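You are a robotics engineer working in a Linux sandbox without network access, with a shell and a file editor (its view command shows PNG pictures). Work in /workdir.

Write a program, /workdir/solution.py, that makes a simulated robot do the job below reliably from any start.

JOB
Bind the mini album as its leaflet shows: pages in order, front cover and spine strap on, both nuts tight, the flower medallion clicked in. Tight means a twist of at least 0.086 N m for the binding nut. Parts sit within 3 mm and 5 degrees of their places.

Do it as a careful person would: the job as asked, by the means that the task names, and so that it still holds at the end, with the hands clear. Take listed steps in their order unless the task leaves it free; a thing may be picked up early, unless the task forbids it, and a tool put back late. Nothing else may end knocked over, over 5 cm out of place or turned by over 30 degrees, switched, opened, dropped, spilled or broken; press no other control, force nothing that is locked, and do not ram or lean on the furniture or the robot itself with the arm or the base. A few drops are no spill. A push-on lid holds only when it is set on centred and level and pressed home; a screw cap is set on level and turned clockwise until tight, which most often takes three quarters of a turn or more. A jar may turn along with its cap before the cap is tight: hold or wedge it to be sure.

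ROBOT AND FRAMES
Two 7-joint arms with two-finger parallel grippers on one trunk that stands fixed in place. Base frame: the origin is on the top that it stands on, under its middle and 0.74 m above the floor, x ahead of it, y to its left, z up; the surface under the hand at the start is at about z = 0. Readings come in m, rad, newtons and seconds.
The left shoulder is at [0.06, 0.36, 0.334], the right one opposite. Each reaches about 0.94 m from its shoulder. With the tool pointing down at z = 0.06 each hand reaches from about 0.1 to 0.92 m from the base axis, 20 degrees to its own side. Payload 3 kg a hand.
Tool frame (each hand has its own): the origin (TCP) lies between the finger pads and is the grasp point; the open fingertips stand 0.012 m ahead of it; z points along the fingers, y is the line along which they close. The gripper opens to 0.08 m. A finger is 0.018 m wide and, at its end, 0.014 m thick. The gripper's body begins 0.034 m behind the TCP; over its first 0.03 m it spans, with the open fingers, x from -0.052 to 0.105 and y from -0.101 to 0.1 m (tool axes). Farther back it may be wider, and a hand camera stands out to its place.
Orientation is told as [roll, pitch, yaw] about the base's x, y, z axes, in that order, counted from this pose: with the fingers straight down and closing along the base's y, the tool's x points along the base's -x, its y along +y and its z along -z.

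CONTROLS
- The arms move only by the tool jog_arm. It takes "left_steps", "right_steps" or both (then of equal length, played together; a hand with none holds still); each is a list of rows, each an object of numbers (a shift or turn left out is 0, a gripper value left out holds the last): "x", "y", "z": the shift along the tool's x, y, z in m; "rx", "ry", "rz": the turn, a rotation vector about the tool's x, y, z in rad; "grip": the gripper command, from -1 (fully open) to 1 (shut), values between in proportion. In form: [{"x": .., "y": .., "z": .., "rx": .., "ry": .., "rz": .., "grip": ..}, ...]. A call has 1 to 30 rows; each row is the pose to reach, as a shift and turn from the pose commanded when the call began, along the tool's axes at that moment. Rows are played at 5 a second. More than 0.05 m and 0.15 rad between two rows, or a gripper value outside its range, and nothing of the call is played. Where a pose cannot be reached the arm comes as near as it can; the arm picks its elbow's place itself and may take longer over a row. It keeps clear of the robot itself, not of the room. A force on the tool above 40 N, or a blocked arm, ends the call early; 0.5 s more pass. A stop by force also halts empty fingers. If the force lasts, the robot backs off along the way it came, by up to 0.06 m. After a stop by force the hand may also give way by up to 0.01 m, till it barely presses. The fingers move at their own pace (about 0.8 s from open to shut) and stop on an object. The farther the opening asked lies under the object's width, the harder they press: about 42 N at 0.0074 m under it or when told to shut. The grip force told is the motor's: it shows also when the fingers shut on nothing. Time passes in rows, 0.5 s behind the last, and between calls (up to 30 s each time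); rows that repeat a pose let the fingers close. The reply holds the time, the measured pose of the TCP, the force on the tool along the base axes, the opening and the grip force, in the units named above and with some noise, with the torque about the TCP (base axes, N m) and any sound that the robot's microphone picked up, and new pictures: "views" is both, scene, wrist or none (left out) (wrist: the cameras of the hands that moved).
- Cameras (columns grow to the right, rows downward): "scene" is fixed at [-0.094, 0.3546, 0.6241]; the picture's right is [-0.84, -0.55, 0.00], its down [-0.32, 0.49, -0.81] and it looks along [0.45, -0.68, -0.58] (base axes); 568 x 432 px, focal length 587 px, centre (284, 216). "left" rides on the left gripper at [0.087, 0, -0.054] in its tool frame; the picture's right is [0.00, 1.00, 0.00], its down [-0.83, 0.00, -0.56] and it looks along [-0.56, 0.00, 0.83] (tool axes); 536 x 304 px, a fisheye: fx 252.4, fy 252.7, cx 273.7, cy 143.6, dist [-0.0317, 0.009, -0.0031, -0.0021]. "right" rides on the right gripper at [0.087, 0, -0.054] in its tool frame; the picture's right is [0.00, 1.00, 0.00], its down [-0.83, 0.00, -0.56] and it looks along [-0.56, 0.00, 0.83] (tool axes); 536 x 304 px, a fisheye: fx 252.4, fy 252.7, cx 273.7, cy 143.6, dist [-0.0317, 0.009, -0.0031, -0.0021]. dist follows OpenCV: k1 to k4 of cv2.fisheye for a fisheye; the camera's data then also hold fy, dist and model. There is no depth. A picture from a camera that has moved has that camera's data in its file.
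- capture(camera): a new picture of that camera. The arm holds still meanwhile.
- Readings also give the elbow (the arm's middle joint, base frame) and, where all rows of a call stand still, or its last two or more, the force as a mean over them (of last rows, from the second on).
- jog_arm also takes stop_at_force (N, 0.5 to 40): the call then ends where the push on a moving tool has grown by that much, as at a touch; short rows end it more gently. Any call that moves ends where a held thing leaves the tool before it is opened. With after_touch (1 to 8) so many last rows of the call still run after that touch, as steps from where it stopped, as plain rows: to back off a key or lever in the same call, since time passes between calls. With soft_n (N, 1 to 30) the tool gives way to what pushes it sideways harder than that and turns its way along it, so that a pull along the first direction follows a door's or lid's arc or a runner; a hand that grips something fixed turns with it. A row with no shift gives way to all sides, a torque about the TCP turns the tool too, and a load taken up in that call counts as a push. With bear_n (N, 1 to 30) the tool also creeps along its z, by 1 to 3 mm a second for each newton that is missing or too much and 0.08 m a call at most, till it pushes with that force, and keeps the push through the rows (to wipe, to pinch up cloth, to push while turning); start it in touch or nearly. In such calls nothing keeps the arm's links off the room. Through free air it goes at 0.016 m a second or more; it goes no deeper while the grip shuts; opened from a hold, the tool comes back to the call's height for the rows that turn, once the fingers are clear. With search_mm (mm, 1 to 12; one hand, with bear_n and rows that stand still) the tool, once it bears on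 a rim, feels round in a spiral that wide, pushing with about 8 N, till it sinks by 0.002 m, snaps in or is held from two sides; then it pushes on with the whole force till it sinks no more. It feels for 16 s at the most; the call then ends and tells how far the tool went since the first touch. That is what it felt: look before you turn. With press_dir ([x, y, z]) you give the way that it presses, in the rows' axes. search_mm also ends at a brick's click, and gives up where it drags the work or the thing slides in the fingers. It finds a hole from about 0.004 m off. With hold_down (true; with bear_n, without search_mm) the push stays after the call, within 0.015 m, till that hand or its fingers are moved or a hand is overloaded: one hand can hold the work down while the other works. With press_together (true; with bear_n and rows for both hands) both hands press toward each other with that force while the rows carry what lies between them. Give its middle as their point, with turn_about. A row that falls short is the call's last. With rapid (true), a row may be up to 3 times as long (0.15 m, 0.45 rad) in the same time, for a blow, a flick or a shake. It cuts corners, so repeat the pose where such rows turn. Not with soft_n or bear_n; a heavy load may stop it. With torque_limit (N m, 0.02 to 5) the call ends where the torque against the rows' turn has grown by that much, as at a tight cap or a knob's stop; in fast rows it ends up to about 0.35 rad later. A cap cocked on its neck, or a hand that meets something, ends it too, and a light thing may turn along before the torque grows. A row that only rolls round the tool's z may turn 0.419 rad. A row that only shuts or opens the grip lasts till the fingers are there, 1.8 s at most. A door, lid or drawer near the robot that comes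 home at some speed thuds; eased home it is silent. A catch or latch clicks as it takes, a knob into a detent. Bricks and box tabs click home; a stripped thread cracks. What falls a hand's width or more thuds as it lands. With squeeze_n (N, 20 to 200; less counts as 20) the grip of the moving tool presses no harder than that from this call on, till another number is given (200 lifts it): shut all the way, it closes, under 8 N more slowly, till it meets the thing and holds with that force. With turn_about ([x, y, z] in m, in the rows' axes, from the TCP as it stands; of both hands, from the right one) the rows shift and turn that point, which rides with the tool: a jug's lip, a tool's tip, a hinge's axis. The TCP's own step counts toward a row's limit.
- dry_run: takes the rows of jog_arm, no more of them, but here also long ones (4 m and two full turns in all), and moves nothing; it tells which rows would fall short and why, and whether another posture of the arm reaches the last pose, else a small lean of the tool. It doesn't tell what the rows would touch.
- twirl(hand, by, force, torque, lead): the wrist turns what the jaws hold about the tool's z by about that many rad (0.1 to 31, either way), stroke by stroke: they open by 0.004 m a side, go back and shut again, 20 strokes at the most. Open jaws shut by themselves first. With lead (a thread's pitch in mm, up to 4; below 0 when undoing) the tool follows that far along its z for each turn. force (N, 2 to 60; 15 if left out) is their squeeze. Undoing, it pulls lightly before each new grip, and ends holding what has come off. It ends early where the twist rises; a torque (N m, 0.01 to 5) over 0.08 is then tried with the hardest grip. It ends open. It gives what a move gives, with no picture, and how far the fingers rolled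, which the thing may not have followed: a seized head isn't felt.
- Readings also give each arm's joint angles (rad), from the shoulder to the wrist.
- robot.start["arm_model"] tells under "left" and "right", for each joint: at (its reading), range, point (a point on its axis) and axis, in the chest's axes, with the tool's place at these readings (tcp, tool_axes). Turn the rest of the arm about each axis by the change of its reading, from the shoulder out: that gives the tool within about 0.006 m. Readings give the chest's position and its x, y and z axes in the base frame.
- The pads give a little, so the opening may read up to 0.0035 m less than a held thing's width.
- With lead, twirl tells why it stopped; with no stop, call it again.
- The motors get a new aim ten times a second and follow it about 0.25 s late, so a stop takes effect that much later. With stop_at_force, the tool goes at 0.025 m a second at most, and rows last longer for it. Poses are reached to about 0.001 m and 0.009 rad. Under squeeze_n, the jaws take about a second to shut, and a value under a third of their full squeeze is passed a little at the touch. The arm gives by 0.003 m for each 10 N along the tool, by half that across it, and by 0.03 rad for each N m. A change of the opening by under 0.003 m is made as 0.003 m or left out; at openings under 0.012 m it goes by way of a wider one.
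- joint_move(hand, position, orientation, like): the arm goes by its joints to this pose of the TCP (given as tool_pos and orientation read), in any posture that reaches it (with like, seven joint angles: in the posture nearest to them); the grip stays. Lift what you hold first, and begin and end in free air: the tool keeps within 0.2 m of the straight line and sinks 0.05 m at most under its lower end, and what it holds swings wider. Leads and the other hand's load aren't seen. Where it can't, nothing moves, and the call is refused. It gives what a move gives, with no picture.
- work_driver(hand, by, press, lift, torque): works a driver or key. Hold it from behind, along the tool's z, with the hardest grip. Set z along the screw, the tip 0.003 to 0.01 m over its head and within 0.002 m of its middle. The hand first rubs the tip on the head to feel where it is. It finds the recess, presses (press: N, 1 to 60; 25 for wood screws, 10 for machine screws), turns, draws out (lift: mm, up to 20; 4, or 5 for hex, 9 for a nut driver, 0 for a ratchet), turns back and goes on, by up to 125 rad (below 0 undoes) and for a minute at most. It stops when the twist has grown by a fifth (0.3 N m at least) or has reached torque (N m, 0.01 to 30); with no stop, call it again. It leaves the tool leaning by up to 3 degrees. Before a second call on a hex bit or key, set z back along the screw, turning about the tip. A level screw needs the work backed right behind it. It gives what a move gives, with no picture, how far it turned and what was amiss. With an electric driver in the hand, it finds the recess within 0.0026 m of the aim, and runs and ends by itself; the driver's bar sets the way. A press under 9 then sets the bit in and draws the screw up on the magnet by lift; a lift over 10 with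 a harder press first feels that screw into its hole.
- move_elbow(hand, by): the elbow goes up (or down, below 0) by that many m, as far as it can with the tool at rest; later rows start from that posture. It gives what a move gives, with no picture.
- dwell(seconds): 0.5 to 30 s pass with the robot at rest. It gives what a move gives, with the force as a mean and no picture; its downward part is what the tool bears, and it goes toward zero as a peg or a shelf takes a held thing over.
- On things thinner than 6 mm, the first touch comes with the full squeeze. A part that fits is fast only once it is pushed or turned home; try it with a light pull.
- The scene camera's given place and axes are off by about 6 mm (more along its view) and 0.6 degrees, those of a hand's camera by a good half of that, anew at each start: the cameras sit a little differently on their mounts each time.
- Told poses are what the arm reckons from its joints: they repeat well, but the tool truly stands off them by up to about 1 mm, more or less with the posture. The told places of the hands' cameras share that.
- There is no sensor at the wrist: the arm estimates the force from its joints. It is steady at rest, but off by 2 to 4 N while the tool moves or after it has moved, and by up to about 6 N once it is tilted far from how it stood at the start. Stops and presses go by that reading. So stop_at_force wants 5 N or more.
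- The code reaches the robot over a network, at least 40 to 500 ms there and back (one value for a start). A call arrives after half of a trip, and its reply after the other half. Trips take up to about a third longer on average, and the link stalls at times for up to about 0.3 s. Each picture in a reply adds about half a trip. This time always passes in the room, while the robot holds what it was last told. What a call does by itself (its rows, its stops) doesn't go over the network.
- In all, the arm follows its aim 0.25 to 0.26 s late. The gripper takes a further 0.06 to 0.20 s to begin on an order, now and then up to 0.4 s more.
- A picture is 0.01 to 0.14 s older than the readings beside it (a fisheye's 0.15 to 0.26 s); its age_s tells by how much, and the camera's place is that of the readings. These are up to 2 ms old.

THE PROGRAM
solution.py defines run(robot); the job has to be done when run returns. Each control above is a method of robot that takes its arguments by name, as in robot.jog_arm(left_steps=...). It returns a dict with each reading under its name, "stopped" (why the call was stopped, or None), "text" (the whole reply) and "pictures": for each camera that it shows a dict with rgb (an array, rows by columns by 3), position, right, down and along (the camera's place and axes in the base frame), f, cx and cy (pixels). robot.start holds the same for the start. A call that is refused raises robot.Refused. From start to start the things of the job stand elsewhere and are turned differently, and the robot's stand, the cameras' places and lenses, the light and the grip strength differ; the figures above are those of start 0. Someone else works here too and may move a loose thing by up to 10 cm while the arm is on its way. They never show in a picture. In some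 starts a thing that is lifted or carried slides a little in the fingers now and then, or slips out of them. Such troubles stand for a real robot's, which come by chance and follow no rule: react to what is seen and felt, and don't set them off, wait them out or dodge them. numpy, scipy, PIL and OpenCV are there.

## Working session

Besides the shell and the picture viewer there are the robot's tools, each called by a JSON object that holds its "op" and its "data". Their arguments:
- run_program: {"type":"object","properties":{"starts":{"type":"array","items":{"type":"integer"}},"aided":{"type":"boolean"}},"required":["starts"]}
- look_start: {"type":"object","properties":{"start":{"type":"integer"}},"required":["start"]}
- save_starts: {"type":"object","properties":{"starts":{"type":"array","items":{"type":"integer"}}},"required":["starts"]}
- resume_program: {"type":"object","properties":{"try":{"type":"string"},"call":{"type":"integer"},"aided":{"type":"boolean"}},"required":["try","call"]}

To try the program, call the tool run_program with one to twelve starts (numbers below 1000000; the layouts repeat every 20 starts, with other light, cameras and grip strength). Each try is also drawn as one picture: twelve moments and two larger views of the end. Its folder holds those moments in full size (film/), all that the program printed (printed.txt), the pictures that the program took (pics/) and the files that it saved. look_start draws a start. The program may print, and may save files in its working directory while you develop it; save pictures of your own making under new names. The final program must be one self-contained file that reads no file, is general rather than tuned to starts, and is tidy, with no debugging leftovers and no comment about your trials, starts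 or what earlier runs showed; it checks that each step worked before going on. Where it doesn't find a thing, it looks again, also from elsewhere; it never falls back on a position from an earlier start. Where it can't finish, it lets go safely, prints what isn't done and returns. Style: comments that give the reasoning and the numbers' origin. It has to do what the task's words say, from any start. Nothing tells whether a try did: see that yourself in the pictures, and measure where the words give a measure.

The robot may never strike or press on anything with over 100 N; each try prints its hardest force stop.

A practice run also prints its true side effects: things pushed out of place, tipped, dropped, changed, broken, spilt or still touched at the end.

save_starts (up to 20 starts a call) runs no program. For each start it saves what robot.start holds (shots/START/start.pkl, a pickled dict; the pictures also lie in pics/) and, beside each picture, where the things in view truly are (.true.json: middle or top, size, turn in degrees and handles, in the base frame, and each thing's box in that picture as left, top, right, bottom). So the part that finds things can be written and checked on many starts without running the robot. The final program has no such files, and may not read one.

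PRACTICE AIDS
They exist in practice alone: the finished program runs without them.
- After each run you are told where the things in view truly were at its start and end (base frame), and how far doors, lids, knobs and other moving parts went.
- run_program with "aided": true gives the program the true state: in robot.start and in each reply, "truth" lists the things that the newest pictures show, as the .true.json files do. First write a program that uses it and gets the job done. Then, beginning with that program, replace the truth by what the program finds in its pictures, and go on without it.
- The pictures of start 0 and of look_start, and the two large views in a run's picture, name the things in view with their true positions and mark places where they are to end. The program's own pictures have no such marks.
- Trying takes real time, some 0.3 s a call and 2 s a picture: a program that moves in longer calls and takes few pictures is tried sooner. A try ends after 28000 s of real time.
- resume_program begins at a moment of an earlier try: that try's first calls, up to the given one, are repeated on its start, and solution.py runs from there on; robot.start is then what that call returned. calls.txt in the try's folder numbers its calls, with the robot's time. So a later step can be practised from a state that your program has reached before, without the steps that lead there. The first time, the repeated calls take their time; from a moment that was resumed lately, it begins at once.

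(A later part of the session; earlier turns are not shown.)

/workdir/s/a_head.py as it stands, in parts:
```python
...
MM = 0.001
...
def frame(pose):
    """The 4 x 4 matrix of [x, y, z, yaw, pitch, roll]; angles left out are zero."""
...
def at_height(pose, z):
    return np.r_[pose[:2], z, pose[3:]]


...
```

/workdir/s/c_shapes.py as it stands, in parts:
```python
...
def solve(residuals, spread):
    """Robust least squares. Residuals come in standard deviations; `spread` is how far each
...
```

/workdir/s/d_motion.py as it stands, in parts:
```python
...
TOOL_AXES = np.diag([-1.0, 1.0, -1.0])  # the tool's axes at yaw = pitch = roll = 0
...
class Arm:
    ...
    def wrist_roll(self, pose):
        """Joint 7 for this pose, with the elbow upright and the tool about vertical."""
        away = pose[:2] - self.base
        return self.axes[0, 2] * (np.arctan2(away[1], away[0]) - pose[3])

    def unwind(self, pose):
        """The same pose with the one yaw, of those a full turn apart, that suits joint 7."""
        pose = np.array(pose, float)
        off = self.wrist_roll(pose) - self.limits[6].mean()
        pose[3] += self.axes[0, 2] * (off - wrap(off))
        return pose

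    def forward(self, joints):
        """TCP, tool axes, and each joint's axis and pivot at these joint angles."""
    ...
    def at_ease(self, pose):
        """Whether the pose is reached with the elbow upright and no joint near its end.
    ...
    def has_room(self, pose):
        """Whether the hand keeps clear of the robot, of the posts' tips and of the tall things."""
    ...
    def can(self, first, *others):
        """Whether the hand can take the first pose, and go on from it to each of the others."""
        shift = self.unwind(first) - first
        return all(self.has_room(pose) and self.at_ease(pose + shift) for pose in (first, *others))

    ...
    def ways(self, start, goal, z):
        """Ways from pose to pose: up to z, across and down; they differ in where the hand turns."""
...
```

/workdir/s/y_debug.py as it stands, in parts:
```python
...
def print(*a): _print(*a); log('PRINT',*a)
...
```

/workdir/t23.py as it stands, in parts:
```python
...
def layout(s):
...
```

```bash
cd /workdir; cat > t25.py <<'E'
from t23 import *
def why(h,p):
    p=h.unwind(p)
    roll=h.wrist_roll(p)
    joints = np.array([roll + h.axes[0, 2] * p[3], 0.3, 0, 2.0, 0, 1.0, roll])
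    wanted, free = frame(p)[:3, :3] @ TOOL_AXES, [0, 1, 3, 4, 5, 6]
    for _ in range(25):
        tcp, tool, axes, pivots = h.forward(joints)
        miss = np.r_[p[:3] - tcp, Rotation.from_matrix(wanted @ tool.T).as_rotvec()]
        if np.linalg.norm(miss) < 2 * MM: break
        jacobian = np.c_[np.cross(axes, tcp - pivots), axes].T[:, free]
        step = np.linalg.solve(jacobian.T @ jacobian + 1e-4 * np.eye(6), jacobian.T @ miss)
        joints[free] += step * min(1, 0.5 / np.abs(step).max())
    return h.has_room(p),h.at_ease(p),joints
if __name__=='__main__':
  for s,start,goal in ((14,[377.7, -350.2, 64.8, -1635.0, 2.0, -5.0],[290,-320,65,-1640,300,0]),(0,[430.8, -426.0, 65, 26.0, -251.0, -2.0],[250,-110,65,-3000,0,0]),(13,[199.7, -79.1, 63.6, 298.0, 2.0, -7.0],[216.6,-93.4,65,298,0,0])):
    J=layout(s); h=J.right; print('L',s,h.limits.T)
    start,goal=np.array(start)/1e3,np.array(goal)/1e3
    for z in (.02,.034,.05,.065,.1,.17): print(z,why(h,at_height(goal,z)))
    for z in (.065,.17):
      for way in h.ways(h.unwind(start),h.unwind(goal),z):
        print([ (int(a),int(b)) for a,b,_ in (why(h,p) for p in way)], h.can(*way[:0:-1]))
E
python t25.py
```

```text
L 14 [[-2.86 -1.73 -2.86  0.1  -2.86 -0.58 -3.65]
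 [ 2.86  1.73  2.86  3.04  2.86  3.12  2.08]]
0.02 (True, np.True_, array([0.27, 0.21, 0.  , 2.92, 1.86, 0.29, 0.06]))
0.034 (True, np.True_, array([0.28, 0.13, 0.  , 2.96, 1.76, 0.29, 0.17]))
0.05 (True, np.False_, array([0.29, 0.04, 0.  , 3.01, 1.62, 0.28, 0.32]))
0.065 (True, np.False_, array([ 0.29, -0.06,  0.  ,  3.06,  1.46,  0.28,  0.49]))
0.1 (True, np.False_, array([ 0.22, -0.32,  0.  ,  3.18,  1.  ,  0.34,  0.9 ]))
0.17 (True, np.False_, array([ 0.04, -0.8 ,  0.  ,  3.24,  0.46,  0.73,  1.33]))
[(1, 1), (1, 0), (1, 0), (1, 0), (1, 0), (1, 0)] False
[(1, 1), (1, 0), (1, 0), (1, 0), (1, 0), (1, 0)] False
[(1, 1), (1, 0), (1, 0), (1, 0), (1, 0), (1, 0)] False
[(1, 1), (1, 0), (1, 1), (1, 0), (1, 0), (1, 0)] False
[(1, 1), (1, 0), (1, 0), (1, 0), (1, 0), (1, 0)] False
[(1, 1), (1, 0), (1, 0), (1, 0), (1, 0), (1, 0)] False
[(1, 1), (1, 0), (1, 0), (1, 0), (1, 0), (1, 0)] False
[(1, 1), (1, 0), (1, 0), (1, 0), (1, 0), (1, 0)] False
L 0 [[-2.86 -1.73 -2.86  0.1  -2.86 -0.58 -3.65]
 [ 2.86  1.73  2.86  3.04  2.86  3.12  2.08]]
0.02 (True, np.True_, array([ 0.92,  0.28,  0.  ,  2.92,  0.  , -0.06, -2.36]))
0.034 (True, np.True_, array([ 0.92,  0.21,  0.  ,  2.94,  0.  , -0.01, -2.36]))
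0.05 (True, np.True_, array([ 0.92,  0.13,  0.  ,  2.96, -0.  ,  0.05, -2.36]))
0.065 (True, np.True_, array([ 0.92,  0.06,  0.  ,  2.97, -0.  ,  0.11, -2.36]))
0.1 (True, np.False_, array([ 0.92, -0.11,  0.  ,  2.99,  0.  ,  0.26, -2.36]))
0.17 (True, np.True_, array([ 0.92, -0.41,  0.  ,  2.98,  0.  ,  0.57, -2.36]))
[(1, 1), (1, 0), (1, 0), (1, 1), (1, 1), (1, 1)] False
[(1, 1), (1, 0), (1, 1), (1, 1), (1, 1), (1, 1)] False
[(1, 1), (1, 0), (1, 0), (1, 1), (1, 1), (1, 1)] False
[(1, 1), (1, 0), (1, 1), (1, 1), (1, 1), (1, 1)] False
[(1, 1), (1, 0), (1, 0), (1, 0), (1, 1), (1, 1)] False
[(1, 1), (1, 0), (1, 0), (1, 1), (1, 1), (1, 1)] False
[(1, 1), (1, 0), (1, 0), (1, 1), (1, 1), (1, 1)] False
[(1, 1), (1, 0), (1, 1), (1, 1), (1, 1), (1, 1)] False
L 13 [[-2.86 -1.73 -2.86  0.1  -2.86 -0.58 -3.65]
 [ 2.86  1.73  2.86  3.04  2.86  3.12  2.08]]
0.02 (True, np.True_, array([ 1.04,  0.27,  0.  ,  2.94, -0.  , -0.07,  0.74]))
0.034 (True, np.True_, array([ 1.04,  0.21,  0.  ,  2.95, -0.  , -0.02,  0.74]))
0.05 (True, np.True_, array([ 1.04,  0.13,  0.  ,  2.97, -0.  ,  0.04,  0.74]))
0.065 (True, np.False_, array([ 1.04,  0.05,  0.  ,  2.99, -0.  ,  0.1 ,  0.74]))
0.1 (True, np.False_, array([ 1.04, -0.12,  0.  ,  3.01, -0.  ,  0.26,  0.74]))
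0.17 (True, np.False_, array([ 1.04, -0.43,  0.  ,  3.  , -0.  ,  0.57,  0.74]))
[(1, 1), (1, 1), (1, 1), (1, 1), (1, 0), (1, 0)] False
[(1, 1), (1, 1), (1, 1), (1, 1), (1, 0), (1, 0)] False
[(1, 1), (1, 1), (1, 1), (1, 1), (1, 0), (1, 0)] False
[(1, 1), (1, 1), (1, 1), (1, 1), (1, 0), (1, 0)] False
[(1, 1), (1, 0), (1, 0), (1, 0), (1, 0), (1, 0)] False
[(1, 1), (1, 1), (1, 0), (1, 0), (1, 0), (1, 0)] False
[(1, 1), (1, 1), (1, 1), (1, 1), (1, 0), (1, 0)] False
[(1, 1), (1, 1), (1, 1), (1, 1), (1, 0), (1, 0)] False
```

```bash
cd /workdir; cat runs/038_start19/printed.txt | head -40; n=$(grep -n "CHECKPOINT nut1" runs/038_start19/log.txt | cut -d: -f1); sed -n "$n,\$p" runs/038_start19/log.txt | cut -c1-230 | head -90
```

```text
A step did not work out: the right hand does not reach the album
Skipping a viewpoint: the left hand did not get to [0.22, -0.12, 0.19, -2.7]
Skipping a viewpoint: the left hand did not get to [0.28, -0.1, 0.2, 0.0]
Skipping a viewpoint: the left hand did not get to [0.29, -0.15, 0.19, -1.5]
Skipping a viewpoint: the left hand did not get to [0.3, 0.06, 0.2, 0.0]
Skipping a viewpoint: the left hand did not get to [0.35, 0.0, 0.18, 0.0]
Skipping a viewpoint: the left hand did not get to [0.29, -0.27, 0.2, 0.0]
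Skipping a viewpoint: the left hand did not get to [0.35, -0.25, 0.18, 0.0]
A step did not work out: the binding nut does not go into its place
A step did not work out: the album is not where it was
A step did not work out: the album is not where it was
A step did not work out: the album is not where it was
A step did not work out: the album is not where it was
A step did not work out: the album is not where it was
A step did not work out: the album is not where it was
Giving up, as seven attempts have failed. Not done: second nut, flower medallion
CHECKPOINT nut1 858.9
put_in None
  JOG True  [122.0, -170.7, 65.4, -785.4, -250.0, 0.0] [121.6, -170.6, 66.7, -785.0, -250.0, -3.0] [1.8, -1.8, 1.6] ['hardest press of base, trunk or arm so far: 531 N']
  v121 t863 left [121.6, -170.5, 66.7, -784.0, -250.0, -4.0] q3 0.05 open 0.0302 F [1.7, -1.8, 1.7] Mz -0.01 g 0.1
sight binding nut [121.9, -169.5, 20.0, 0.0, -0.0, -0.0]
  JOG True  [157.3, -135.4, 65.4, -785.4, -250.0, 0.0] [157.0, -135.8, 66.1, -784.0, -248.0, -5.0] [1.2, -2.5, 0.1] ['hardest press of base, trunk or arm so far: 531 N']
  v122 t866 left [157.0, -135.9, 66.1, -784.0, -250.0, -3.0] q3 -0.00 open 0.0302 F [1.1, -2.5, 0.0] Mz 0.06 g 0.0
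sight binding nut [122.4, -169.5, 20.0, 0.0, -0.0, -0.0]
triangulate [122.5, -170.1, 19.5, 0.0, -0.0, -0.0] 0.8461538461538461
close_in binding nut ('left', [-785.4, -250.0], [121.9, -169.5, 20.0, 0.0, -0.0, -0.0], ('T', [123.0, -171.0, 14.0], 3072, 0, [8.0, 20.0]))
  JOG True  [121.9, -169.5, 65.4, -785.4, -250.0, 0.0] [121.7, -169.4, 66.3, -784.0, -250.0, -3.0] [0.9, -1.4, -1.2] ['hardest press of base, trunk or arm so far: 531 N']
  JOG True  [121.9, -169.5, 45.4, -785.4, -250.0, 0.0] [121.3, -169.5, 46.4, -783.0, -248.0, -3.0] [-0.5, -2.0, -0.1] ['hardest press of base, trunk or arm so far: 531 N']
  JOG True  [122.5, -169.5, 34.3, -787.8, -252.0, 3.0] [122.3, -169.8, 35.3, -784.0, -249.0, -4.0] [-1.6, -2.0, 0.8] ['hardest press of base, trunk or arm so far: 531 N']
  JOG True  [122.1, -169.1, 28.4, -789.2, -253.0, 7.0] [121.9, -169.6, 29.0, -785.0, -253.0, 3.0] [-2.4, -1.7, 0.2] ['hardest press of base, trunk or arm so far: 531 N']
  JOG True  [122.2, -169.0, 24.7, -789.6, -250.0, 4.0] [121.4, -169.7, 25.9, -783.0, -248.0, -3.0] [-2.5, -1.4, 0.0] ['hardest press of base, trunk or arm so far: 531 N']
  JOG True  [122.2, -169.0, 24.7, -789.6, -250.0, 4.0] [121.4, -169.7, 25.8, -786.0, -248.0, -3.0] [-2.4, -1.2, -0.2] ['hardest press of base, trunk or arm so far: 531 N']
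  v123 t877 left [121.3, -169.7, 25.8, -786.0, -248.0, -3.0] q3 -0.04 open 0.015 F [-2.6, -1.3, -0.3] Mz 0.21 g 19.9
see_load binding nut held [-1.2, 0.5, -5.7, 801.9, 172.2, 179.4] at [121.8, -169.5, 20.0, 0.0, -0.0, -0.0] share 1.00 ('T', [123.0, -171.0, 14.0], 3072, 0, [8.0, 20.0])
  JOG True  [122.2, -169.0, 36.7, -789.6, -250.0, 4.0] [121.7, -169.8, 37.1, -786.0, -248.0, -3.0] [-1.8, -2.4, -0.4] ['hardest press of base, trunk or arm so far: 531 N']
  JOG True  [122.2, -169.0, 65.0, -789.6, -250.0, 4.0] [122.0, -169.7, 66.4, -786.0, -248.0, -3.0] [-0.3, -1.2, 0.0] ['hardest press of base, trunk or arm so far: 531 N']
  JOG True  [170.7, -102.2, 65.0, -940.6, 0.0, 0.0] [170.3, -102.6, 66.1, -943.0, 2.0, -7.0] [0.4, -1.3, -0.9] ['hardest press of base, trunk or arm so far: 531 N']
  v124 t882 left [170.1, -102.6, 65.9, -943.0, 4.0, -9.0] q3 0.40 open 0.015 F [0.3, -1.3, -0.9] Mz -0.08 g 20.1
see_album [157.6, -87.0, 122.5] share 0.72 ('T', [157.0, -87.0, 12.0], 122, 0, [0.0, 24.0])
see_load binding nut held [-1.2, 0.5, -5.5, 801.9, 172.2, 179.4] at [169.7, -101.4, 60.4, -141.7, 181.4, 176.0] share 1.00 ('T', [169.0, -101.0, 54.0], 2897, 14, [45.0, 62.0])
  JOG True  [122.8, -70.2, 65.0, -925.3, -248.0, -3.0] [122.2, -70.6, 65.6, -927.0, -248.0, -6.0] [0.5, -2.5, -0.2] ['hardest press of base, trunk or arm so far: 531 N']
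  JOG True  [122.8, -70.2, 57.7, -925.3, -248.0, -3.0] [122.3, -70.5, 58.3, -927.0, -248.0, -6.0] [0.1, -2.8, 0.4] ['hardest press of base, trunk or arm so far: 531 N']
  v125 t887 left [122.2, -70.5, 58.4, -927.0, -248.0, -6.0] q3 -0.21 open 0.015 F [0.2, -2.8, 0.3] Mz 0.26 g 20.5
see_load binding nut held [-1.2, 0.5, -5.7, 801.9, 172.2, 179.4] at [122.7, -70.4, 52.6, -141.7, 2.1, -2.1] share 1.00 ('T', [123.0, -72.0, 46.0], 2932, 0, [40.0, 52.0])
  JOG True  [122.8, -70.2, 51.8, -925.3, -248.0, -3.0] [122.4, -70.3, 52.6, -927.0, -248.0, -6.0] [0.2, -2.8, 0.7] ['hardest press of base, trunk or arm so far: 531 N']
  JOG True  [123.1, -70.1, 47.0, -923.6, -248.0, -0.0] [122.3, -70.2, 47.7, -927.0, -248.0, -6.0] [0.5, -3.2, 1.9] ['hardest press of base, trunk or arm so far: 531 N']
  JOG True  [123.6, -70.0, 43.1, -922.0, -248.0, 3.0] [123.1, -70.0, 44.1, -918.0, -248.0, -5.0] [0.3, -3.2, 2.2] ['hardest press of base, trunk or arm so far: 531 N']
  JOG False row 6 (left hand): the force on the tool changed by as much [123.3, -70.2, 37.8, -929.3, -248.0, 5.0] [123.2, -70.8, 41.5, -927.0, -246.0, -5.0] [1.1, -3.2, 1.2] ['hardest press of base, trunk or arm so far: 531 N']
  v126 t893 left [123.2, -70.7, 41.7, -927.0, -248.0, -5.0] q3 -0.29 open 0.0151 F [1.4, -3.2, 0.7] Mz 0.09 g 16.9
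see_load binding nut held [-1.2, 0.5, -5.7, 801.9, 172.2, 179.4] at [123.7, -70.6, 35.9, -141.5, 1.4, -1.4] share 1.00 ('T', [125.0, -74.0, 29.0], -2950, 1, [23.0, 35.0])
  JOG True  [123.2, -70.8, 50.8, -927.0, -246.0, -5.0] [123.0, -70.4, 51.2, -927.0, -248.0, -5.0] [0.7, -2.6, -1.5] ['hardest press of base, trunk or arm so far: 531 N']
  JOG True  [123.2, -70.8, 50.8, -927.0, -246.0, -5.0] [122.9, -70.5, 51.2, -927.0, -248.0, -5.0] [0.5, -2.7, -1.2] ['hardest press of base, trunk or arm so far: 531 N']
  JOG True  [122.8, -69.1, 51.8, -925.3, -248.0, -3.0] [122.5, -69.0, 52.1, -927.0, -248.0, -7.0] [1.2, -2.8, -1.5] ['hardest press of base, trunk or arm so far: 531 N']
  JOG True  [123.0, -69.2, 47.6, -923.6, -248.0, 1.0] [122.8, -68.9, 48.5, -920.0, -251.0, 2.0] [1.0, -2.6, -0.2] ['hardest press of base, trunk or arm so far: 531 N']
  JOG True  [123.0, -69.3, 42.9, -929.0, -245.0, -4.0] [123.2, -69.2, 43.4, -927.0, -248.0, -7.0] [1.6, -2.4, 0.1] ['hardest press of base, trunk or arm so far: 531 N']
  JOG True  [122.6, -69.2, 38.3, -927.3, -245.0, -0.0] [123.3, -69.4, 40.9, -927.0, -250.0, -7.0] [2.8, -3.8, 5.0] ['hardest press of base, trunk or arm so far: 531 N']
  v127 t900 left [123.3, -69.4, 40.9, -927.0, -250.0, -7.0] q3 -0.32 open 0.015 F [2.5, -3.3, 5.2] Mz -0.03 g 16.8
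see_load binding nut held [-1.2, 0.5, -5.6, 801.9, 172.2, 179.4] at [123.8, -69.3, 35.2, -142.0, 1.3, -4.2] share 1.00 ('T', [125.0, -72.0, 28.0], -2897, 0, [22.0, 34.0])
  JOG True  [122.6, -69.2, 50.3, -927.3, -245.0, -0.0] [122.8, -68.5, 51.2, -929.0, -249.0, 0.0] [0.3, -1.9, -0.8] ['hardest press of base, trunk or arm so far: 531 N']
  JOG True  [122.6, -69.2, 51.3, -927.3, -245.0, -0.0] [123.0, -68.6, 51.9, -929.0, -249.0, 0.0] [0.5, -2.2, -0.5] ['hardest press of base, trunk or arm so far: 531 N']
  JOG True  [121.7, -70.7, 51.7, -925.3, -248.0, -3.0] [121.9, -70.7, 52.4, -929.0, -249.0, 0.0] [0.6, -1.9, -0.5] ['hardest press of base, trunk or arm so far: 531 N']
  JOG True  [121.4, -70.8, 47.0, -921.6, -247.0, -6.0] [121.8, -71.0, 47.7, -918.0, -246.0, -9.0] [0.6, -2.6, 0.1] ['hardest press of base, trunk or arm so far: 531 N']
  JOG True  [121.3, -70.5, 43.0, -929.0, -249.0, -0.0] [121.5, -69.8, 43.6, -929.0, -250.0, 0.0] [0.7, -2.1, 0.7] ['hardest press of base, trunk or arm so far: 531 N']
  JOG False row 6 (left hand): the force on the tool changed by as much [121.5, -71.4, 38.1, -925.3, -247.0, -3.0] [121.9, -71.1, 40.9, -929.0, -250.0, 0.0] [0.5, -1.8, 1.0] ['hardest press of base, trunk or arm so far: 531 N']
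  v128 t909 left [121.9, -71.2, 40.9, -929.0, -250.0, 0.0] q3 -0.29 open 0.015 F [0.6, -1.7, 1.1] Mz 0.0 g 16.5
see_load binding nut held [-1.2, 0.5, -5.6, 801.9, 172.2, 179.4] at [122.4, -71.1, 35.2, -142.3, -3.5, 0.6] share 1.00 ('T', [124.0, -74.0, 28.0], -2810, 0, [22.0, 34.0])
  JOG True  [121.9, -71.1, 51.1, -929.0, -250.0, 0.0] [121.9, -70.7, 50.9, -929.0, -250.0, 0.0] [0.7, -1.4, -1.3] ['hardest press of base, trunk or arm so far: 531 N']
  JOG True  [121.9, -71.1, 51.1, -929.0, -250.0, 0.0] [121.9, -70.9, 50.9, -929.0, -250.0, 0.0] [0.8, -1.4, -1.5] ['hardest press of base, trunk or arm so far: 531 N']
  JOG True  [123.9, -70.7, 51.7, -925.3, -248.0, -3.0] [123.8, -70.4, 51.2, -929.0, -250.0, 0.0] [0.5, -1.6, -1.3] ['hardest press of base, trunk or arm so far: 531 N']
  JOG True  [123.9, -71.1, 48.2, -921.6, -246.0, -6.0] [123.6, -71.2, 48.4, -920.0, -250.0, -2.0] [1.0, -2.2, 0.3] ['hardest press of base, trunk or arm so far: 531 N']
  JOG True  [124.2, -70.6, 43.5, -927.0, -244.0, -7.0] [124.2, -70.1, 43.3, -927.0, -246.0, -9.0] [0.7, -1.7, 0.5] ['hardest press of base, trunk or arm so far: 531 N']
  JOG False row 5 (left hand): the force on the tool changed by as much [123.9, -71.2, 38.9, -925.3, -246.0, -1.0] [124.0, -71.0, 41.0, -929.0, -250.0, -2.0] [1.0, -0.7, 1.7] ['hardest press of base, trunk or arm so far: 531 N']
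  v129 t916 left [123.9, -71.0, 41.0, -929.0, -250.0, -2.0] q3 -0.30 open 0.015 F [1.4, -1.1, 1.6] Mz 0.04 g 16.3
see_load binding nut held [-1.2, 0.5, -5.7, 801.9, 172.2, 179.4] at [124.4, -70.9, 35.2, -142.8, -2.1, -0.7] share 1.00 ('T', [126.0, -74.0, 28.0], -2775, 0, [22.0, 34.0])
  JOG True  [124.0, -71.0, 51.9, -929.0, -250.0, -2.0] [123.8, -71.2, 52.0, -929.0, -250.0, -2.0] [1.3, -1.4, -1.0] ['hardest press of base, trunk or arm so far: 531 N']
  JOG True  [124.0, -71.0, 51.9, -929.0, -250.0, -2.0] [123.8, -71.1, 52.0, -929.0, -250.0, -2.0] [1.4, -1.3, -1.1] ['hardest press of base, trunk or arm so far: 531 N']
  JOG True  [122.8, -71.7, 51.8, -925.3, -248.0, -3.0] [122.8, -71.2, 51.6, -929.0, -250.0, -2.0] [1.3, -1.3, -1.0] ['hardest press of base, trunk or arm so far: 531 N']
  JOG True  [122.7, -72.2, 48.0, -921.6, -246.0, -4.0] [123.0, -72.1, 48.3, -920.0, -248.0, -4.0] [0.4, -1.5, -0.2] ['hardest press of base, trunk or arm so far: 531 N']
  JOG True  [122.5, -71.8, 43.5, -927.0, -246.0, -3.0] [122.7, -71.6, 43.5, -928.0, -248.0, -3.0] [0.3, -1.7, 1.3] ['hardest press of base, trunk or arm so far: 531 N']
  JOG False row 5 (left hand): the force on the tool changed by as much [122.6, -72.0, 38.8, -924.3, -246.0, -3.0] [122.5, -71.3, 41.0, -928.0, -248.0, -3.0] [0.6, -1.7, 0.9] ['hardest press of base, trunk or arm so far: 531 N']
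  v130 t924 left [122.5, -71.3, 41.0, -928.0, -248.0, -3.0] q3 -0.29 open 0.015 F [0.6, -0.7, 1.9] Mz 0.02 g 16.7
see_load binding nut held [-1.2, 0.5, -5.7, 801.9, 172.2, 179.4] at [123.0, -71.2, 35.2, -142.0, -0.0, -0.0] share 1.00 ('T', [125.0, -74.0, 28.0], -2758, 0, [22.0, 34.0])
  JOG True  [122.5, -71.3, 51.8, -928.0, -248.0, -3.0] [122.6, -71.2, 51.9, -928.0, -248.0, -5.0] [1.1, -1.3, -1.3] ['hardest press of base, trunk or arm so far: 531 N']
  JOG True  [122.5, -71.3, 51.8, -928.0, -248.0, -3.0] [122.6, -71.3, 51.8, -928.0, -248.0, -5.0] [1.1, -1.3, -1.4] ['hardest press of base, trunk or arm so far: 531 N']
  JOG True  [124.2, -69.3, 51.8, -925.3, -248.0, -3.0] [123.9, -69.0, 51.4, -928.0, -246.0, -5.0] [1.3, -1.0, -1.4] ['hardest press of base, trunk or arm so far: 531 N']
  JOG True  [124.5, -69.6, 48.2, -922.6, -250.0, -1.0] [124.4, -69.3, 48.6, -921.0, -249.0, 2.0] [1.9, -0.6, -1.7] ['hardest press of base, trunk or arm so far: 531 N']
  JOG True  [124.3, -69.6, 43.5, -927.0, -249.0, -6.0] [124.7, -69.5, 43.6, -928.0, -246.0, -7.0] [1.5, -0.7, -0.8] ['hardest press of base, trunk or arm so far: 531 N']
  JOG True  [123.8, -69.4, 38.7, -924.3, -251.0, -2.0] [124.1, -69.8, 41.0, -928.0, -253.0, 0.0] [2.9, 0.0, 4.9] ['hardest press of base, trunk or arm so far: 531 N']
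  v131 t932 left [124.1, -69.8, 41.0, -928.0, -253.0, 0.0] q3 -0.31 open 0.015 F [2.7, 0.3, 4.8] Mz -0.02 g 16.7
see_load binding nut held [-1.2, 0.5, -5.7, 801.9, 172.2, 179.4] at [124.6, -69.7, 35.2, -141.3, -5.6, -1.5] share 1.00 ('T', [127.0, -73.0, 28.0], -2758, 0, [22.0, 34.0])
  JOG True  [123.8, -69.4, 50.7, -924.3, -251.0, -2.0] [124.0, -69.1, 50.7, -929.0, -250.0, 0.0] [1.3, -1.2, -2.1] ['hardest press of base, trunk or arm so far: 531 N']
  JOG True  [123.8, -69.4, 51.7, -924.3, -251.0, -2.0] [124.1, -69.1, 51.3, -929.0, -250.0, 0.0] [1.5, -1.2, -2.1] ['hardest press of base, trunk or arm so far: 531 N']
  JOG True  [121.3, -69.3, 51.8, -925.3, -248.0, -3.0] [121.2, -68.8, 51.7, -929.0, -250.0, 0.0] [1.7, -1.6, -1.8] ['hardest press of base, trunk or arm so far: 531 N']
  JOG True  [121.5, -69.8, 48.0, -921.6, -246.0, -6.0] [121.8, -69.5, 47.9, -925.0, -246.0, -9.0] [1.8, -1.6, -0.8] ['hardest press of base, trunk or arm so far: 531 N']
  JOG True  [121.0, -69.6, 43.9, -922.0, -248.0, -0.0] [121.2, -69.2, 44.0, -918.0, -250.0, 0.0] [1.7, -1.8, 0.0] ['hardest press of base, trunk or arm so far: 531 N']
  JOG False row 6 (left hand): the force on the tool changed by as much [121.2, -69.7, 38.7, -929.3, -246.0, -3.0] [121.2, -69.2, 41.1, -927.0, -249.0, -2.0] [0.9, -0.6, 1.8] ['hardest press of base, trunk or arm so far: 531 N']
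  v132 t940 left [121.3, -69.2, 41.1, -927.0, -249.0, -2.0] q3 -0.30 open 0.015 F [1.2, -1.6, 0.5] Mz 0.03 g 16.6
see_load binding nut held [-1.2, 0.5, -5.6, 801.9, 172.2, 179.4] at [121.8, -69.1, 35.3, -140.8, -1.4, -0.0] share 1.00 ('T', [123.0, -72.0, 28.0], -2758, 0, [22.0, 34.0])
  JOG True  [121.2, -69.2, 51.7, -927.0, -249.0, -2.0] [120.9, -68.9, 51.2, -927.0, -248.0, -2.0] [1.1, -1.3, -1.6] ['hardest press of base, trunk or arm so far: 531 N']
  JOG True  [121.2, -69.2, 51.7, -927.0, -249.0, -2.0] [120.9, -68.9, 51.0, -927.0, -248.0, -2.0] [1.2, -1.3, -1.5] ['hardest press of base, trunk or arm so far: 531 N']
PRINT A step did not work out: the binding nut does not go into its place
  JOG True  [121.2, -69.2, 63.7, -927.0, -249.0, -2.0] [121.4, -69.2, 63.6, -927.0, -248.0, -2.0] [1.4, -1.9, -1.6] ['hardest press of base, trunk or arm so far: 531 N']
  JOG True  [121.2, -69.2, 65.0, -927.0, -249.0, -2.0] [121.5, -69.1, 65.2, -927.0, -248.0, -2.0] [1.3, -2.0, -1.7] ['hardest press of base, trunk or arm so far: 531 N']
  JOG True  [121.4, -169.7, 65.8, -786.0, -248.0, -3.0] [121.7, -169.7, 65.3, -785.0, -251.0, -2.0] [0.5, -1.1, -1.3] ['hardest press of base, trunk or arm so far: 531 N']
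  JOG False row 6 (left hand): the force on the tool changed by as much [121.4, -169.7, 26.8, -786.0, -248.0, -3.0] [120.6, -169.9, 49.1, -785.0, -251.0, 0.0] [-0.9, -0.9, 0.5] ['hardest press of base, trunk or arm so far: 531 N']
  JOG True  [120.6, -169.9, 49.1, -785.0, -251.0, 0.0] [121.5, -169.6, 49.1, -785.0, -251.0, 0.0] [-0.7, -1.6, 0.9] ['hardest press of base, trunk or arm so far: 531 N']
```

```bash
cd /workdir; grep -l "hardest press" runs/*/log.txt; n=$(grep -n "hardest press" runs/038_start19/log.txt | head -1 | cut -d: -f1); sed -n "$((n-30)),$((n+14))p" runs/038_start19/log.txt | cut -c1-260; grep -n "q3" runs/038_start19/log.txt | awk '{print $2,$3,$4,$12}' | head -70 | tr '\n' ';'
```

```text
runs/038_start19/log.txt
runs/038_start2/log.txt
  v043 t345 left [165.1, 11.4, 64.9, 161.0, -3.0, -2.0] q3 0.29 open 0.0571 F [0.5, -2.8, -0.3] Mz -0.01 g 16.7
see_album [160.0, -80.9, 163.6] share 1.00 ('T', [159.0, -81.0, 12.0], 157, 0, [0.0, 24.0])
see_load front cover held [3.2, 0.7, -7.1, -2.0, 3.5, -0.7] at [168.2, 12.6, 57.8, 159.0, 0.5, -2.7] share 0.97 ('T', [168.0, 12.0, 56.0], 157, 0, [55.0, 58.0])
  v044 t350 left [157.0, -82.1, 50.0, 169.0, -3.0, 4.0] q3 0.25 open 0.0571 F [0.4, -2.3, 0.6] Mz 0.12 g 17.3
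see_load front cover held [3.2, 0.6, -7.0, -0.1, 3.9, 0.1] at [160.0, -81.0, 43.0, 168.9, 0.9, 4.1] share 0.97 ('T', [160.0, -82.0, 42.0], 175, 0, [40.0, 43.0])
  v045 t356 left [157.1, -82.4, 28.9, 169.0, -3.0, -5.0] q3 0.20 open 0.0571 F [-0.6, -1.3, 1.0] Mz 0.03 g 16.8
see_load front cover held [3.2, 0.6, -7.0, -1.0, 4.1, -0.9] at [160.1, -81.3, 21.9, 168.0, 1.1, -5.9] share 0.94 ('T', [160.0, -82.0, 20.0], 175, 0, [19.0, 22.0])
  v046 t364 left [157.1, -82.6, 25.5, 169.0, -3.0, -5.0] q3 0.19 open 0.0571 F [-0.1, -1.6, 1.4] Mz 0.15 g 17.2
see_load front cover held [3.2, 0.6, -7.0, -0.2, 3.8, -0.7] at [160.2, -81.5, 18.5, 168.8, 0.8, -5.7] share 0.94 ('T', [160.0, -82.0, 17.0], 175, 0, [15.0, 19.0])
  v047 t371 left [156.4, -82.5, 64.8, 170.0, -3.0, 3.0] q3 0.28 open 0.0722 F [1.5, -1.6, 0.2] Mz 0.01 g 0.0
sight front cover [160.5, -81.9, 15.2, 168.6, -3.4, 1.5]
close_in front cover ('left', [0.0, 0.0], [160.5, -81.9, 15.2, 168.6, 0.0, 0.0], ('T', [160.0, -82.0, 14.0], 175, 0, [13.0, 16.0]))
CHECKPOINT front 372.3
put_in None
  v048 t383 right [168.4, 123.9, 72.6, -344.0, 2.0, 5.0] q3 2.29 open 0.0224 F [-1.2, 2.8, 1.7] Mz -0.01 g 0.0
sight spine strap [170.1, 124.0, 18.0, 2791.6, -0.0, 0.0]
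  v049 t386 right [185.6, 170.5, 73.1, -344.0, 2.0, 5.0] q3 2.33 open 0.0224 F [1.0, 1.7, -0.5] Mz 0.0 g 0.0
sight spine strap [170.0, 123.8, 18.0, 2790.4, -0.0, -0.0]
triangulate [169.9, 124.0, 18.3, 2789.8, -6.1, 0.0] 0.95
close_in spine strap ('right', [3141.6, 0.0], [170.1, 124.0, 18.0, 2791.6, -0.0, 0.0], ('T', [170.0, 124.0, 21.0], -349, 0, [16.0, 25.0]))
  v050 t397 right [170.0, 124.5, 30.9, -342.0, 2.0, -7.0] q3 2.42 open 0.0072 F [0.9, 1.0, -0.9] Mz 0.02 g 25.6
see_load spine strap held [1.0, 0.2, -12.9, -0.0, -2.0, 7.0] at [171.0, 124.3, 18.0, -342.0, 0.0, 0.0] share 1.00 ('T', [170.0, 125.0, 21.0], -332, 0, [16.0, 25.0])
  v051 t403 right [164.8, 10.5, 66.7, 166.0, -1.0, 5.0] q3 2.31 open 0.0072 F [-0.3, 0.9, 0.4] Mz -0.05 g 25.7
see_album [160.9, -82.6, 170.6] share 0.94 ('T', [161.0, -82.0, 12.0], 175, 0, [0.0, 24.0])
see_load spine strap held [1.0, 0.2, -12.6, -0.0, -2.0, 7.0] at [165.8, 10.9, 54.1, 166.0, -3.0, 12.0] share 0.83 ('T', [165.0, 11.0, 56.0], 175, 1, [51.0, 61.0])
  v052 t408 right [155.7, -62.0, 55.9, 176.0, 4.0, -7.0] q3 2.38 open 0.0072 F [-1.1, 3.3, 2.7] Mz -0.01 g 25.7
see_load spine strap held [1.0, 0.2, -12.9, -0.0, -2.0, 7.0] at [156.6, -61.7, 43.0, 176.0, 2.0, 0.0] share 1.00 ('T', [156.0, -62.0, 46.0], 175, 0, [41.0, 50.0])
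  v053 t414 right [157.1, -61.8, 34.3, 169.0, 7.0, -7.0] q3 2.43 open 0.0072 F [0.1, 1.3, 0.4] Mz -0.04 g 25.6
see_load spine strap held [1.0, 0.2, -12.9, 0.1, 19.2, 7.0] at [158.0, -61.5, 21.4, 169.0, 26.2, 0.0] share 1.00 ('T', [157.0, -62.0, 24.0], 175, 0, [19.0, 29.0])
PRINT A step did not work out: the right hand does not reach the album
  JOG False row 18 (right hand): the arm was blocked (upper arm on some [372.5, -262.8, 438.1, 0.0, 0.0, 0.0] [236.1, -5.1, 265.7, 1175.0, -12.0, -5.0] [-0.6, 2.7, -0.2] ['the right upper arm leant on something, up to 76 N', 'hardest press of base, trunk or ar
PRINT Skipping a viewpoint: the left hand did not get to [0.22, -0.12, 0.19, -2.7]
  JOG False row 2 (right hand): the arm was blocked (upper arm on somet [400.0, -360.1, 500.0, 0.0, 0.0, 0.0] [240.6, -3.0, 272.1, 1103.0, -12.0, -9.0] [-0.2, -0.3, 0.6] ['the right upper arm leant on something, up to 95 N', 'hardest press of base, trunk or ar
PRINT Skipping a viewpoint: the left hand did not get to [0.28, -0.1, 0.2, 0.0]
  JOG False row 3 (right hand): the arm was blocked (upper arm on somet [400.0, -360.1, 500.0, 0.0, 0.0, 0.0] [243.5, -2.3, 277.9, 1037.0, -12.0, -12.0] [-1.0, 1.1, 1.4] ['the right upper arm leant on something, up to 89 N', 'hardest press of base, trunk or ar
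PRINT Skipping a viewpoint: the left hand did not get to [0.29, -0.15, 0.19, -1.5]
  JOG False row 2 (right hand): the arm was blocked (upper arm on somet [400.0, -360.1, 500.0, 0.0, 0.0, 0.0] [247.7, -1.4, 284.0, 971.0, -12.0, -14.0] [-0.7, 2.4, 1.0] ['the right upper arm leant on something, up to 112 N', 'hardest press of base, trunk or ar
PRINT Skipping a viewpoint: the left hand did not get to [0.3, 0.06, 0.2, 0.0]
  JOG False row 2 (right hand): the arm was blocked (upper arm on somet [400.0, -360.1, 500.0, 0.0, 0.0, 0.0] [250.9, -1.8, 288.9, 902.0, -10.0, -17.0] [0.1, 0.6, 0.0] ['the right upper arm leant on something, up to 121 N', 'hardest press of base, trunk or arm
PRINT Skipping a viewpoint: the left hand did not get to [0.35, 0.0, 0.18, 0.0]
  JOG False row 3 (right hand): the arm was blocked (upper arm on somet [400.0, -360.1, 500.0, 0.0, 0.0, 0.0] [255.8, -5.9, 292.1, 822.0, 3.0, -38.0] [-2.4, 1.6, 0.9] ['the right upper arm leant on something, up to 537 N', 'hardest press of base, trunk or arm 
PRINT Skipping a viewpoint: the left hand did not get to [0.29, -0.27, 0.2, 0.0]
  JOG False row 2 (right hand): the arm was blocked (upper arm on somet [400.0, -360.1, 500.0, 0.0, 0.0, 0.0] [258.7, -5.8, 296.4, 770.0, 5.0, -42.0] [-1.5, 1.0, 0.5] ['the right upper arm leant on something, up to 120 N', 'hardest press of base, trunk or arm 
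PRINT Skipping a viewpoint: the left hand did not get to [0.35, -0.25, 0.18, 0.0]
  JOG True  [300.0, -29.9, 190.0, 1400.0, 200.0, 0.0] [300.0, -30.1, 189.8, 1400.0, 203.0, 0.0] [-2.2, 1.3, 1.9] ['hardest press of base, trunk or arm so far: 531 N']
v001 t10 left 0.11;v002 t13 left 0.20;v003 t17 left 0.25;v004 t20 left 0.37;v005 t24 left 0.39;v006 t29 left 0.45;v007 t33 left 0.61;v008 t73 right 0.15;v009 t77 right 0.35;v010 t79 right 0.45;v011 t84 right 0.53;v012 t126 left 0.53;v013 t136 left 0.50;v014 t144 left 0.62;v015 t148 left 0.41;v016 t154 left 0.20;v017 t163 left 0.18;v018 t170 left 0.28;v019 t175 left 0.27;v020 t185 left 0.17;v021 t192 left 0.30;v022 t196 left 0.25;v023 t202 left 0.20;v024 t211 left 0.20;v025 t220 left 0.18;v026 t227 left 0.28;v027 t232 left 0.26;v028 t243 left 0.24;v029 t249 left 0.27;v030 t254 left 0.23;v031 t260 left 0.18;v032 t269 left 0.19;v033 t275 left 0.28;v034 t281 left 0.26;v035 t291 left 0.21;v036 t297 left 0.29;v037 t302 left 0.24;v038 t308 left 0.19;v039 t316 left 0.18;v040 t323 left 0.28;v041 t328 left 0.29;v042 t339 left 0.25;v043 t345 left 0.29;v044 t350 left 0.25;v045 t356 left 0.20;v046 t364 left 0.19;v047 t371 left 0.28;v048 t383 right 2.29;v049 t386 right 2.33;v050 t397 right 2.42;v051 t403 right 2.31;v052 t408 right 2.38;v053 t414 right 2.43;v054 t450 right 1.96;v055 t456 right 2.30;v056 t460 right 2.32;v057 t470 right 2.41;v058 t476 right 2.32;v059 t481 right 2.41;v060 t487 right 2.43;v061 t495 right 2.43;v062 t504 right 2.43;v063 t519 left 0.33;v064 t526 left 0.47;v065 t529 left 0.50;v066 t540 left 0.36;v067 t546 left 0.65;v068 t550 left 0.30;v069 t556 left 0.12;v070 t565 left 0.37;
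```

View /workdir/runs/038_start19/film.png

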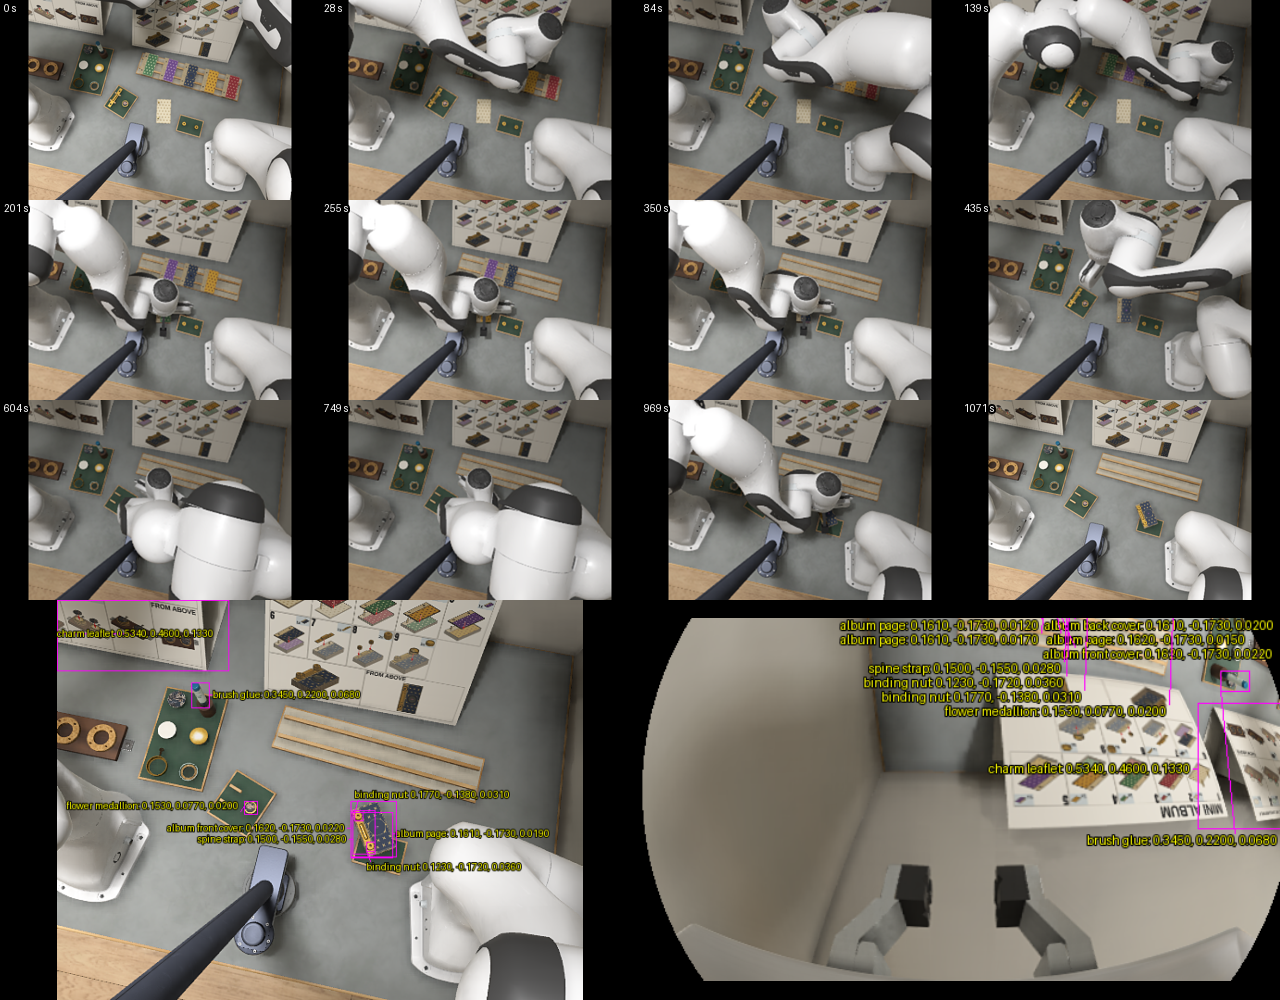

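```bash
cd /workdir; grep -l -E "joint_move|move_elbow" runs/*/calls.txt s_old*/* src/* 2>/dev/null; grep -h -E "joint_move|move_elbow" runs/*/calls.txt | head
```

```text
(no output)
```

```bash
cd /workdir; cat runs/038_start2/printed.txt | cut -c1-200 | head -20; n=$(grep -n "hardest press" runs/038_start2/log.txt | head -1 | cut -d: -f1); sed -n "$((n-8)),$((n+4))p" runs/038_start2/log.txt | cut -c1-360; for s in 2 4 6 12 15 16 30 13; do echo; echo L$s; grep "q3" runs/038_start$s/log.txt | awk '{q=$11; if(q>0.8||q<-0.8) printf "%s %s %s; ",$1,$3,q}' | cut -c1-600; done
```

```text
A step did not work out: the binding nut does not go into its place
The album's top card is hidden.
A step did not work out: the binding nut is not to be found
The album's top card is hidden.
A step did not work out: the left hand did not get to [0.11, -0.23, 0.07, -2.62]
The album's top card is hidden.
A step did not work out: the binding nut is not to be found
The album's top card is hidden.
A step did not work out: the binding nut is not to be found
The album's top card is hidden.
A step did not work out: the binding nut is not to be found
The album's top card is hidden.
A step did not work out: the left hand did not get to [0.17, -0.2, 0.06, -1.05]
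Giving up, as seven attempts have failed. Not done: second nut, flower medallion
  v352 t2591 left [112.4, -219.6, 113.3, -1569.0, -253.0, -5.0] q3 0.12 open 0.0294 F [1.9, 0.5, 0.0] Mz -0.04 g 0.2
sight binding nut False
close_in binding nut False
  v353 t2599 left [351.8, -249.8, 176.7, -2.0, 157.0, -3.0] q3 -0.18 open 0.0799 F [0.4, 0.5, 0.8] Mz -0.15 g 0.1
  v354 t2611 right [299.9, 4.4, 190.1, 1400.0, 203.0, -2.0] q3 0.25 open 0.0799 F [1.5, -1.4, -1.4] Mz -0.07 g 0.1
  v355 t2617 right [330.0, -15.9, 190.5, 0.0, 347.0, 2.0] q3 0.17 open 0.0799 F [1.3, -0.3, -1.3] Mz -0.07 g 0.0
  v356 t2621 right [349.7, -135.7, 179.8, 2.0, 152.0, 2.0] q3 0.08 open 0.0799 F [1.8, -0.3, -0.6] Mz -0.06 g 0.0
  v357 t2626 right [330.5, -235.9, 200.1, 5.0, 497.0, 5.0] q3 -0.16 open 0.0799 F [2.4, 0.4, -2.7] Mz -0.03 g 0.0
  JOG False row 8 (right hand): the arm was blocked (forearm on somethi [400.0, -360.0, 500.0, 0.0, 0.0, 0.0] [365.6, -299.0, 352.6, 0.0, 9.0, 2.0] [1.2, -0.8, -1.2] ['the right forearm leant on something, up to 47 N', 'hardest press of base, trunk or arm so far: 46 N']
PRINT A step did not work out: the left hand did not get to [0.17, -0.2, 0.06, -1.05]
PRINT Giving up, as seven attempts have failed. Not done: second nut, flower medallion
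  JOG True  [400.0, 360.0, 500.0, 0.0, 0.0, 0.0] [403.6, 360.8, 494.1, -4.0, 7.0, -2.0] [-0.6, 0.7, 0.8] ['hardest press of base, trunk or arm so far: 46 N']
  JOG True  [365.6, -299.0, 352.6, 0.0, 9.0, 2.0] [365.5, -299.0, 352.6, 0.0, 9.0, 2.0] [1.3, -0.9, -1.1] ['hardest press of base, trunk or arm so far: 46 N']

L2
v007 left 0.84; v014 left 0.85; v066 left 0.81; v071 left 0.82; v076 left 0.82; v081 left 0.81; v086 left 0.83; v091 left 0.83; v096 left 0.83; v101 left 0.83; v122 left 0.83; v279 left -0.88; v293 left -1.05; v294 left -1.19; v295 left -1.03; v296 left -1.69; v297 left -1.48; v298 left -0.91; v299 left -1.04; v304 left -1.42; v305 left -1.37; v306 left -1.23; v307 left -1.67; v308 left -1.55; v309 left -1.10; v325 left -0.85; v327 left -1.01; v328 left -0.93; 

L4

L6

L12
v007 left 0.95; v015 left 0.95; v016 left 0.94; v017 left 0.86; v018 left 0.84; v019 left 1.00; v022 left 0.96; v023 left 0.95; v024 left 0.87; v025 left 0.85; v026 left 1.01; v029 left 0.96; v030 left 0.96; v031 left 0.88; v032 left 0.85; v033 left 1.02; v036 left 0.97; v037 left 0.97; v038 left 0.89; v039 left 0.87; v040 left 1.03; v043 left 0.98; v044 left 0.98; v045 left 0.91; v046 left 0.89; v047 left 1.04; v048 left 1.48; v049 left 1.34; v050 left 0.95; v172 left 1.25; v173 left 1.37; v174 left 0.87; v176 left 0.84; 

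L15
v061 left 0.83; v125 left 0.98; v126 left 0.96; v127 left 0.96; v128 left 0.97; v129 left 0.97; v130 left 0.96; v131 left 0.96; v132 left 0.96; v133 left 0.97; v134 left 0.96; v135 left 0.97; v136 left 0.97; v137 left 0.96; v138 left 0.96; v139 left 0.96; v140 left 0.97; v141 left 0.96; v142 left 0.97; v143 left 0.96; v144 left 0.97; v145 left 0.96; v146 left 0.96; v147 left 0.96; v148 left 0.97; v149 left 0.97; v150 left 0.97; v151 left 0.97; v152 left 0.97; v153 left 0.97; v154 left 0.97; v155 left 0.97; v156 left 0.97; v157 left 0.98; v158 left 0.97; v159 left 0.97; v160 left 0.97; v161 lef

L16
v049 left 0.86; 

L30
v007 left 0.81; v011 right 0.87; v055 left 0.84; v056 left 0.83; v058 left 0.81; v059 left 0.84; v063 right 1.83; v064 right 2.00; v065 right 2.01; v066 right 2.01; v067 right 2.02; v068 right 2.03; v069 right 2.04; v070 right 2.05; v071 right 2.05; v072 right 2.06; v073 right 2.08; v074 right 2.09; v075 right 2.09; v076 right 2.10; v077 right 2.12; v078 right 2.13; v079 right 2.14; v080 right 2.15; v081 right 2.17; v082 right 2.18; v083 right 2.19; v084 right 2.21; v085 right 2.22; v086 right 2.23; v087 right 2.26; v088 right 2.28; v089 right 2.29; v090 right 2.31; v091 right 2.32; v094 right

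L13
v007 left 0.85; v014 left 1.07; v015 left 1.07; v016 left 1.01; v017 left 0.99; v021 left 0.95; v022 left 0.96; v023 left 0.89; v024 left 0.86; v028 left 0.92; v029 left 0.91; v030 left 0.84; v031 left 0.82; v035 left 0.92; v036 left 0.91; v037 left 0.85; v038 left 0.83; v039 left 0.81; v043 left 0.92; v044 left 0.93; v045 left 0.85; v046 left 0.84; v055 left 1.35; v056 left 1.30; v057 left 1.12; v058 left 0.92; v059 left 1.01; v060 left 0.95; v061 left 0.94; v062 left 0.94; v063 left 0.94; v064 left 0.93; v074 left 0.84; v075 left 0.81; v136 left -0.95; v137 left -0.91; v138 left -0.95; v150 
```

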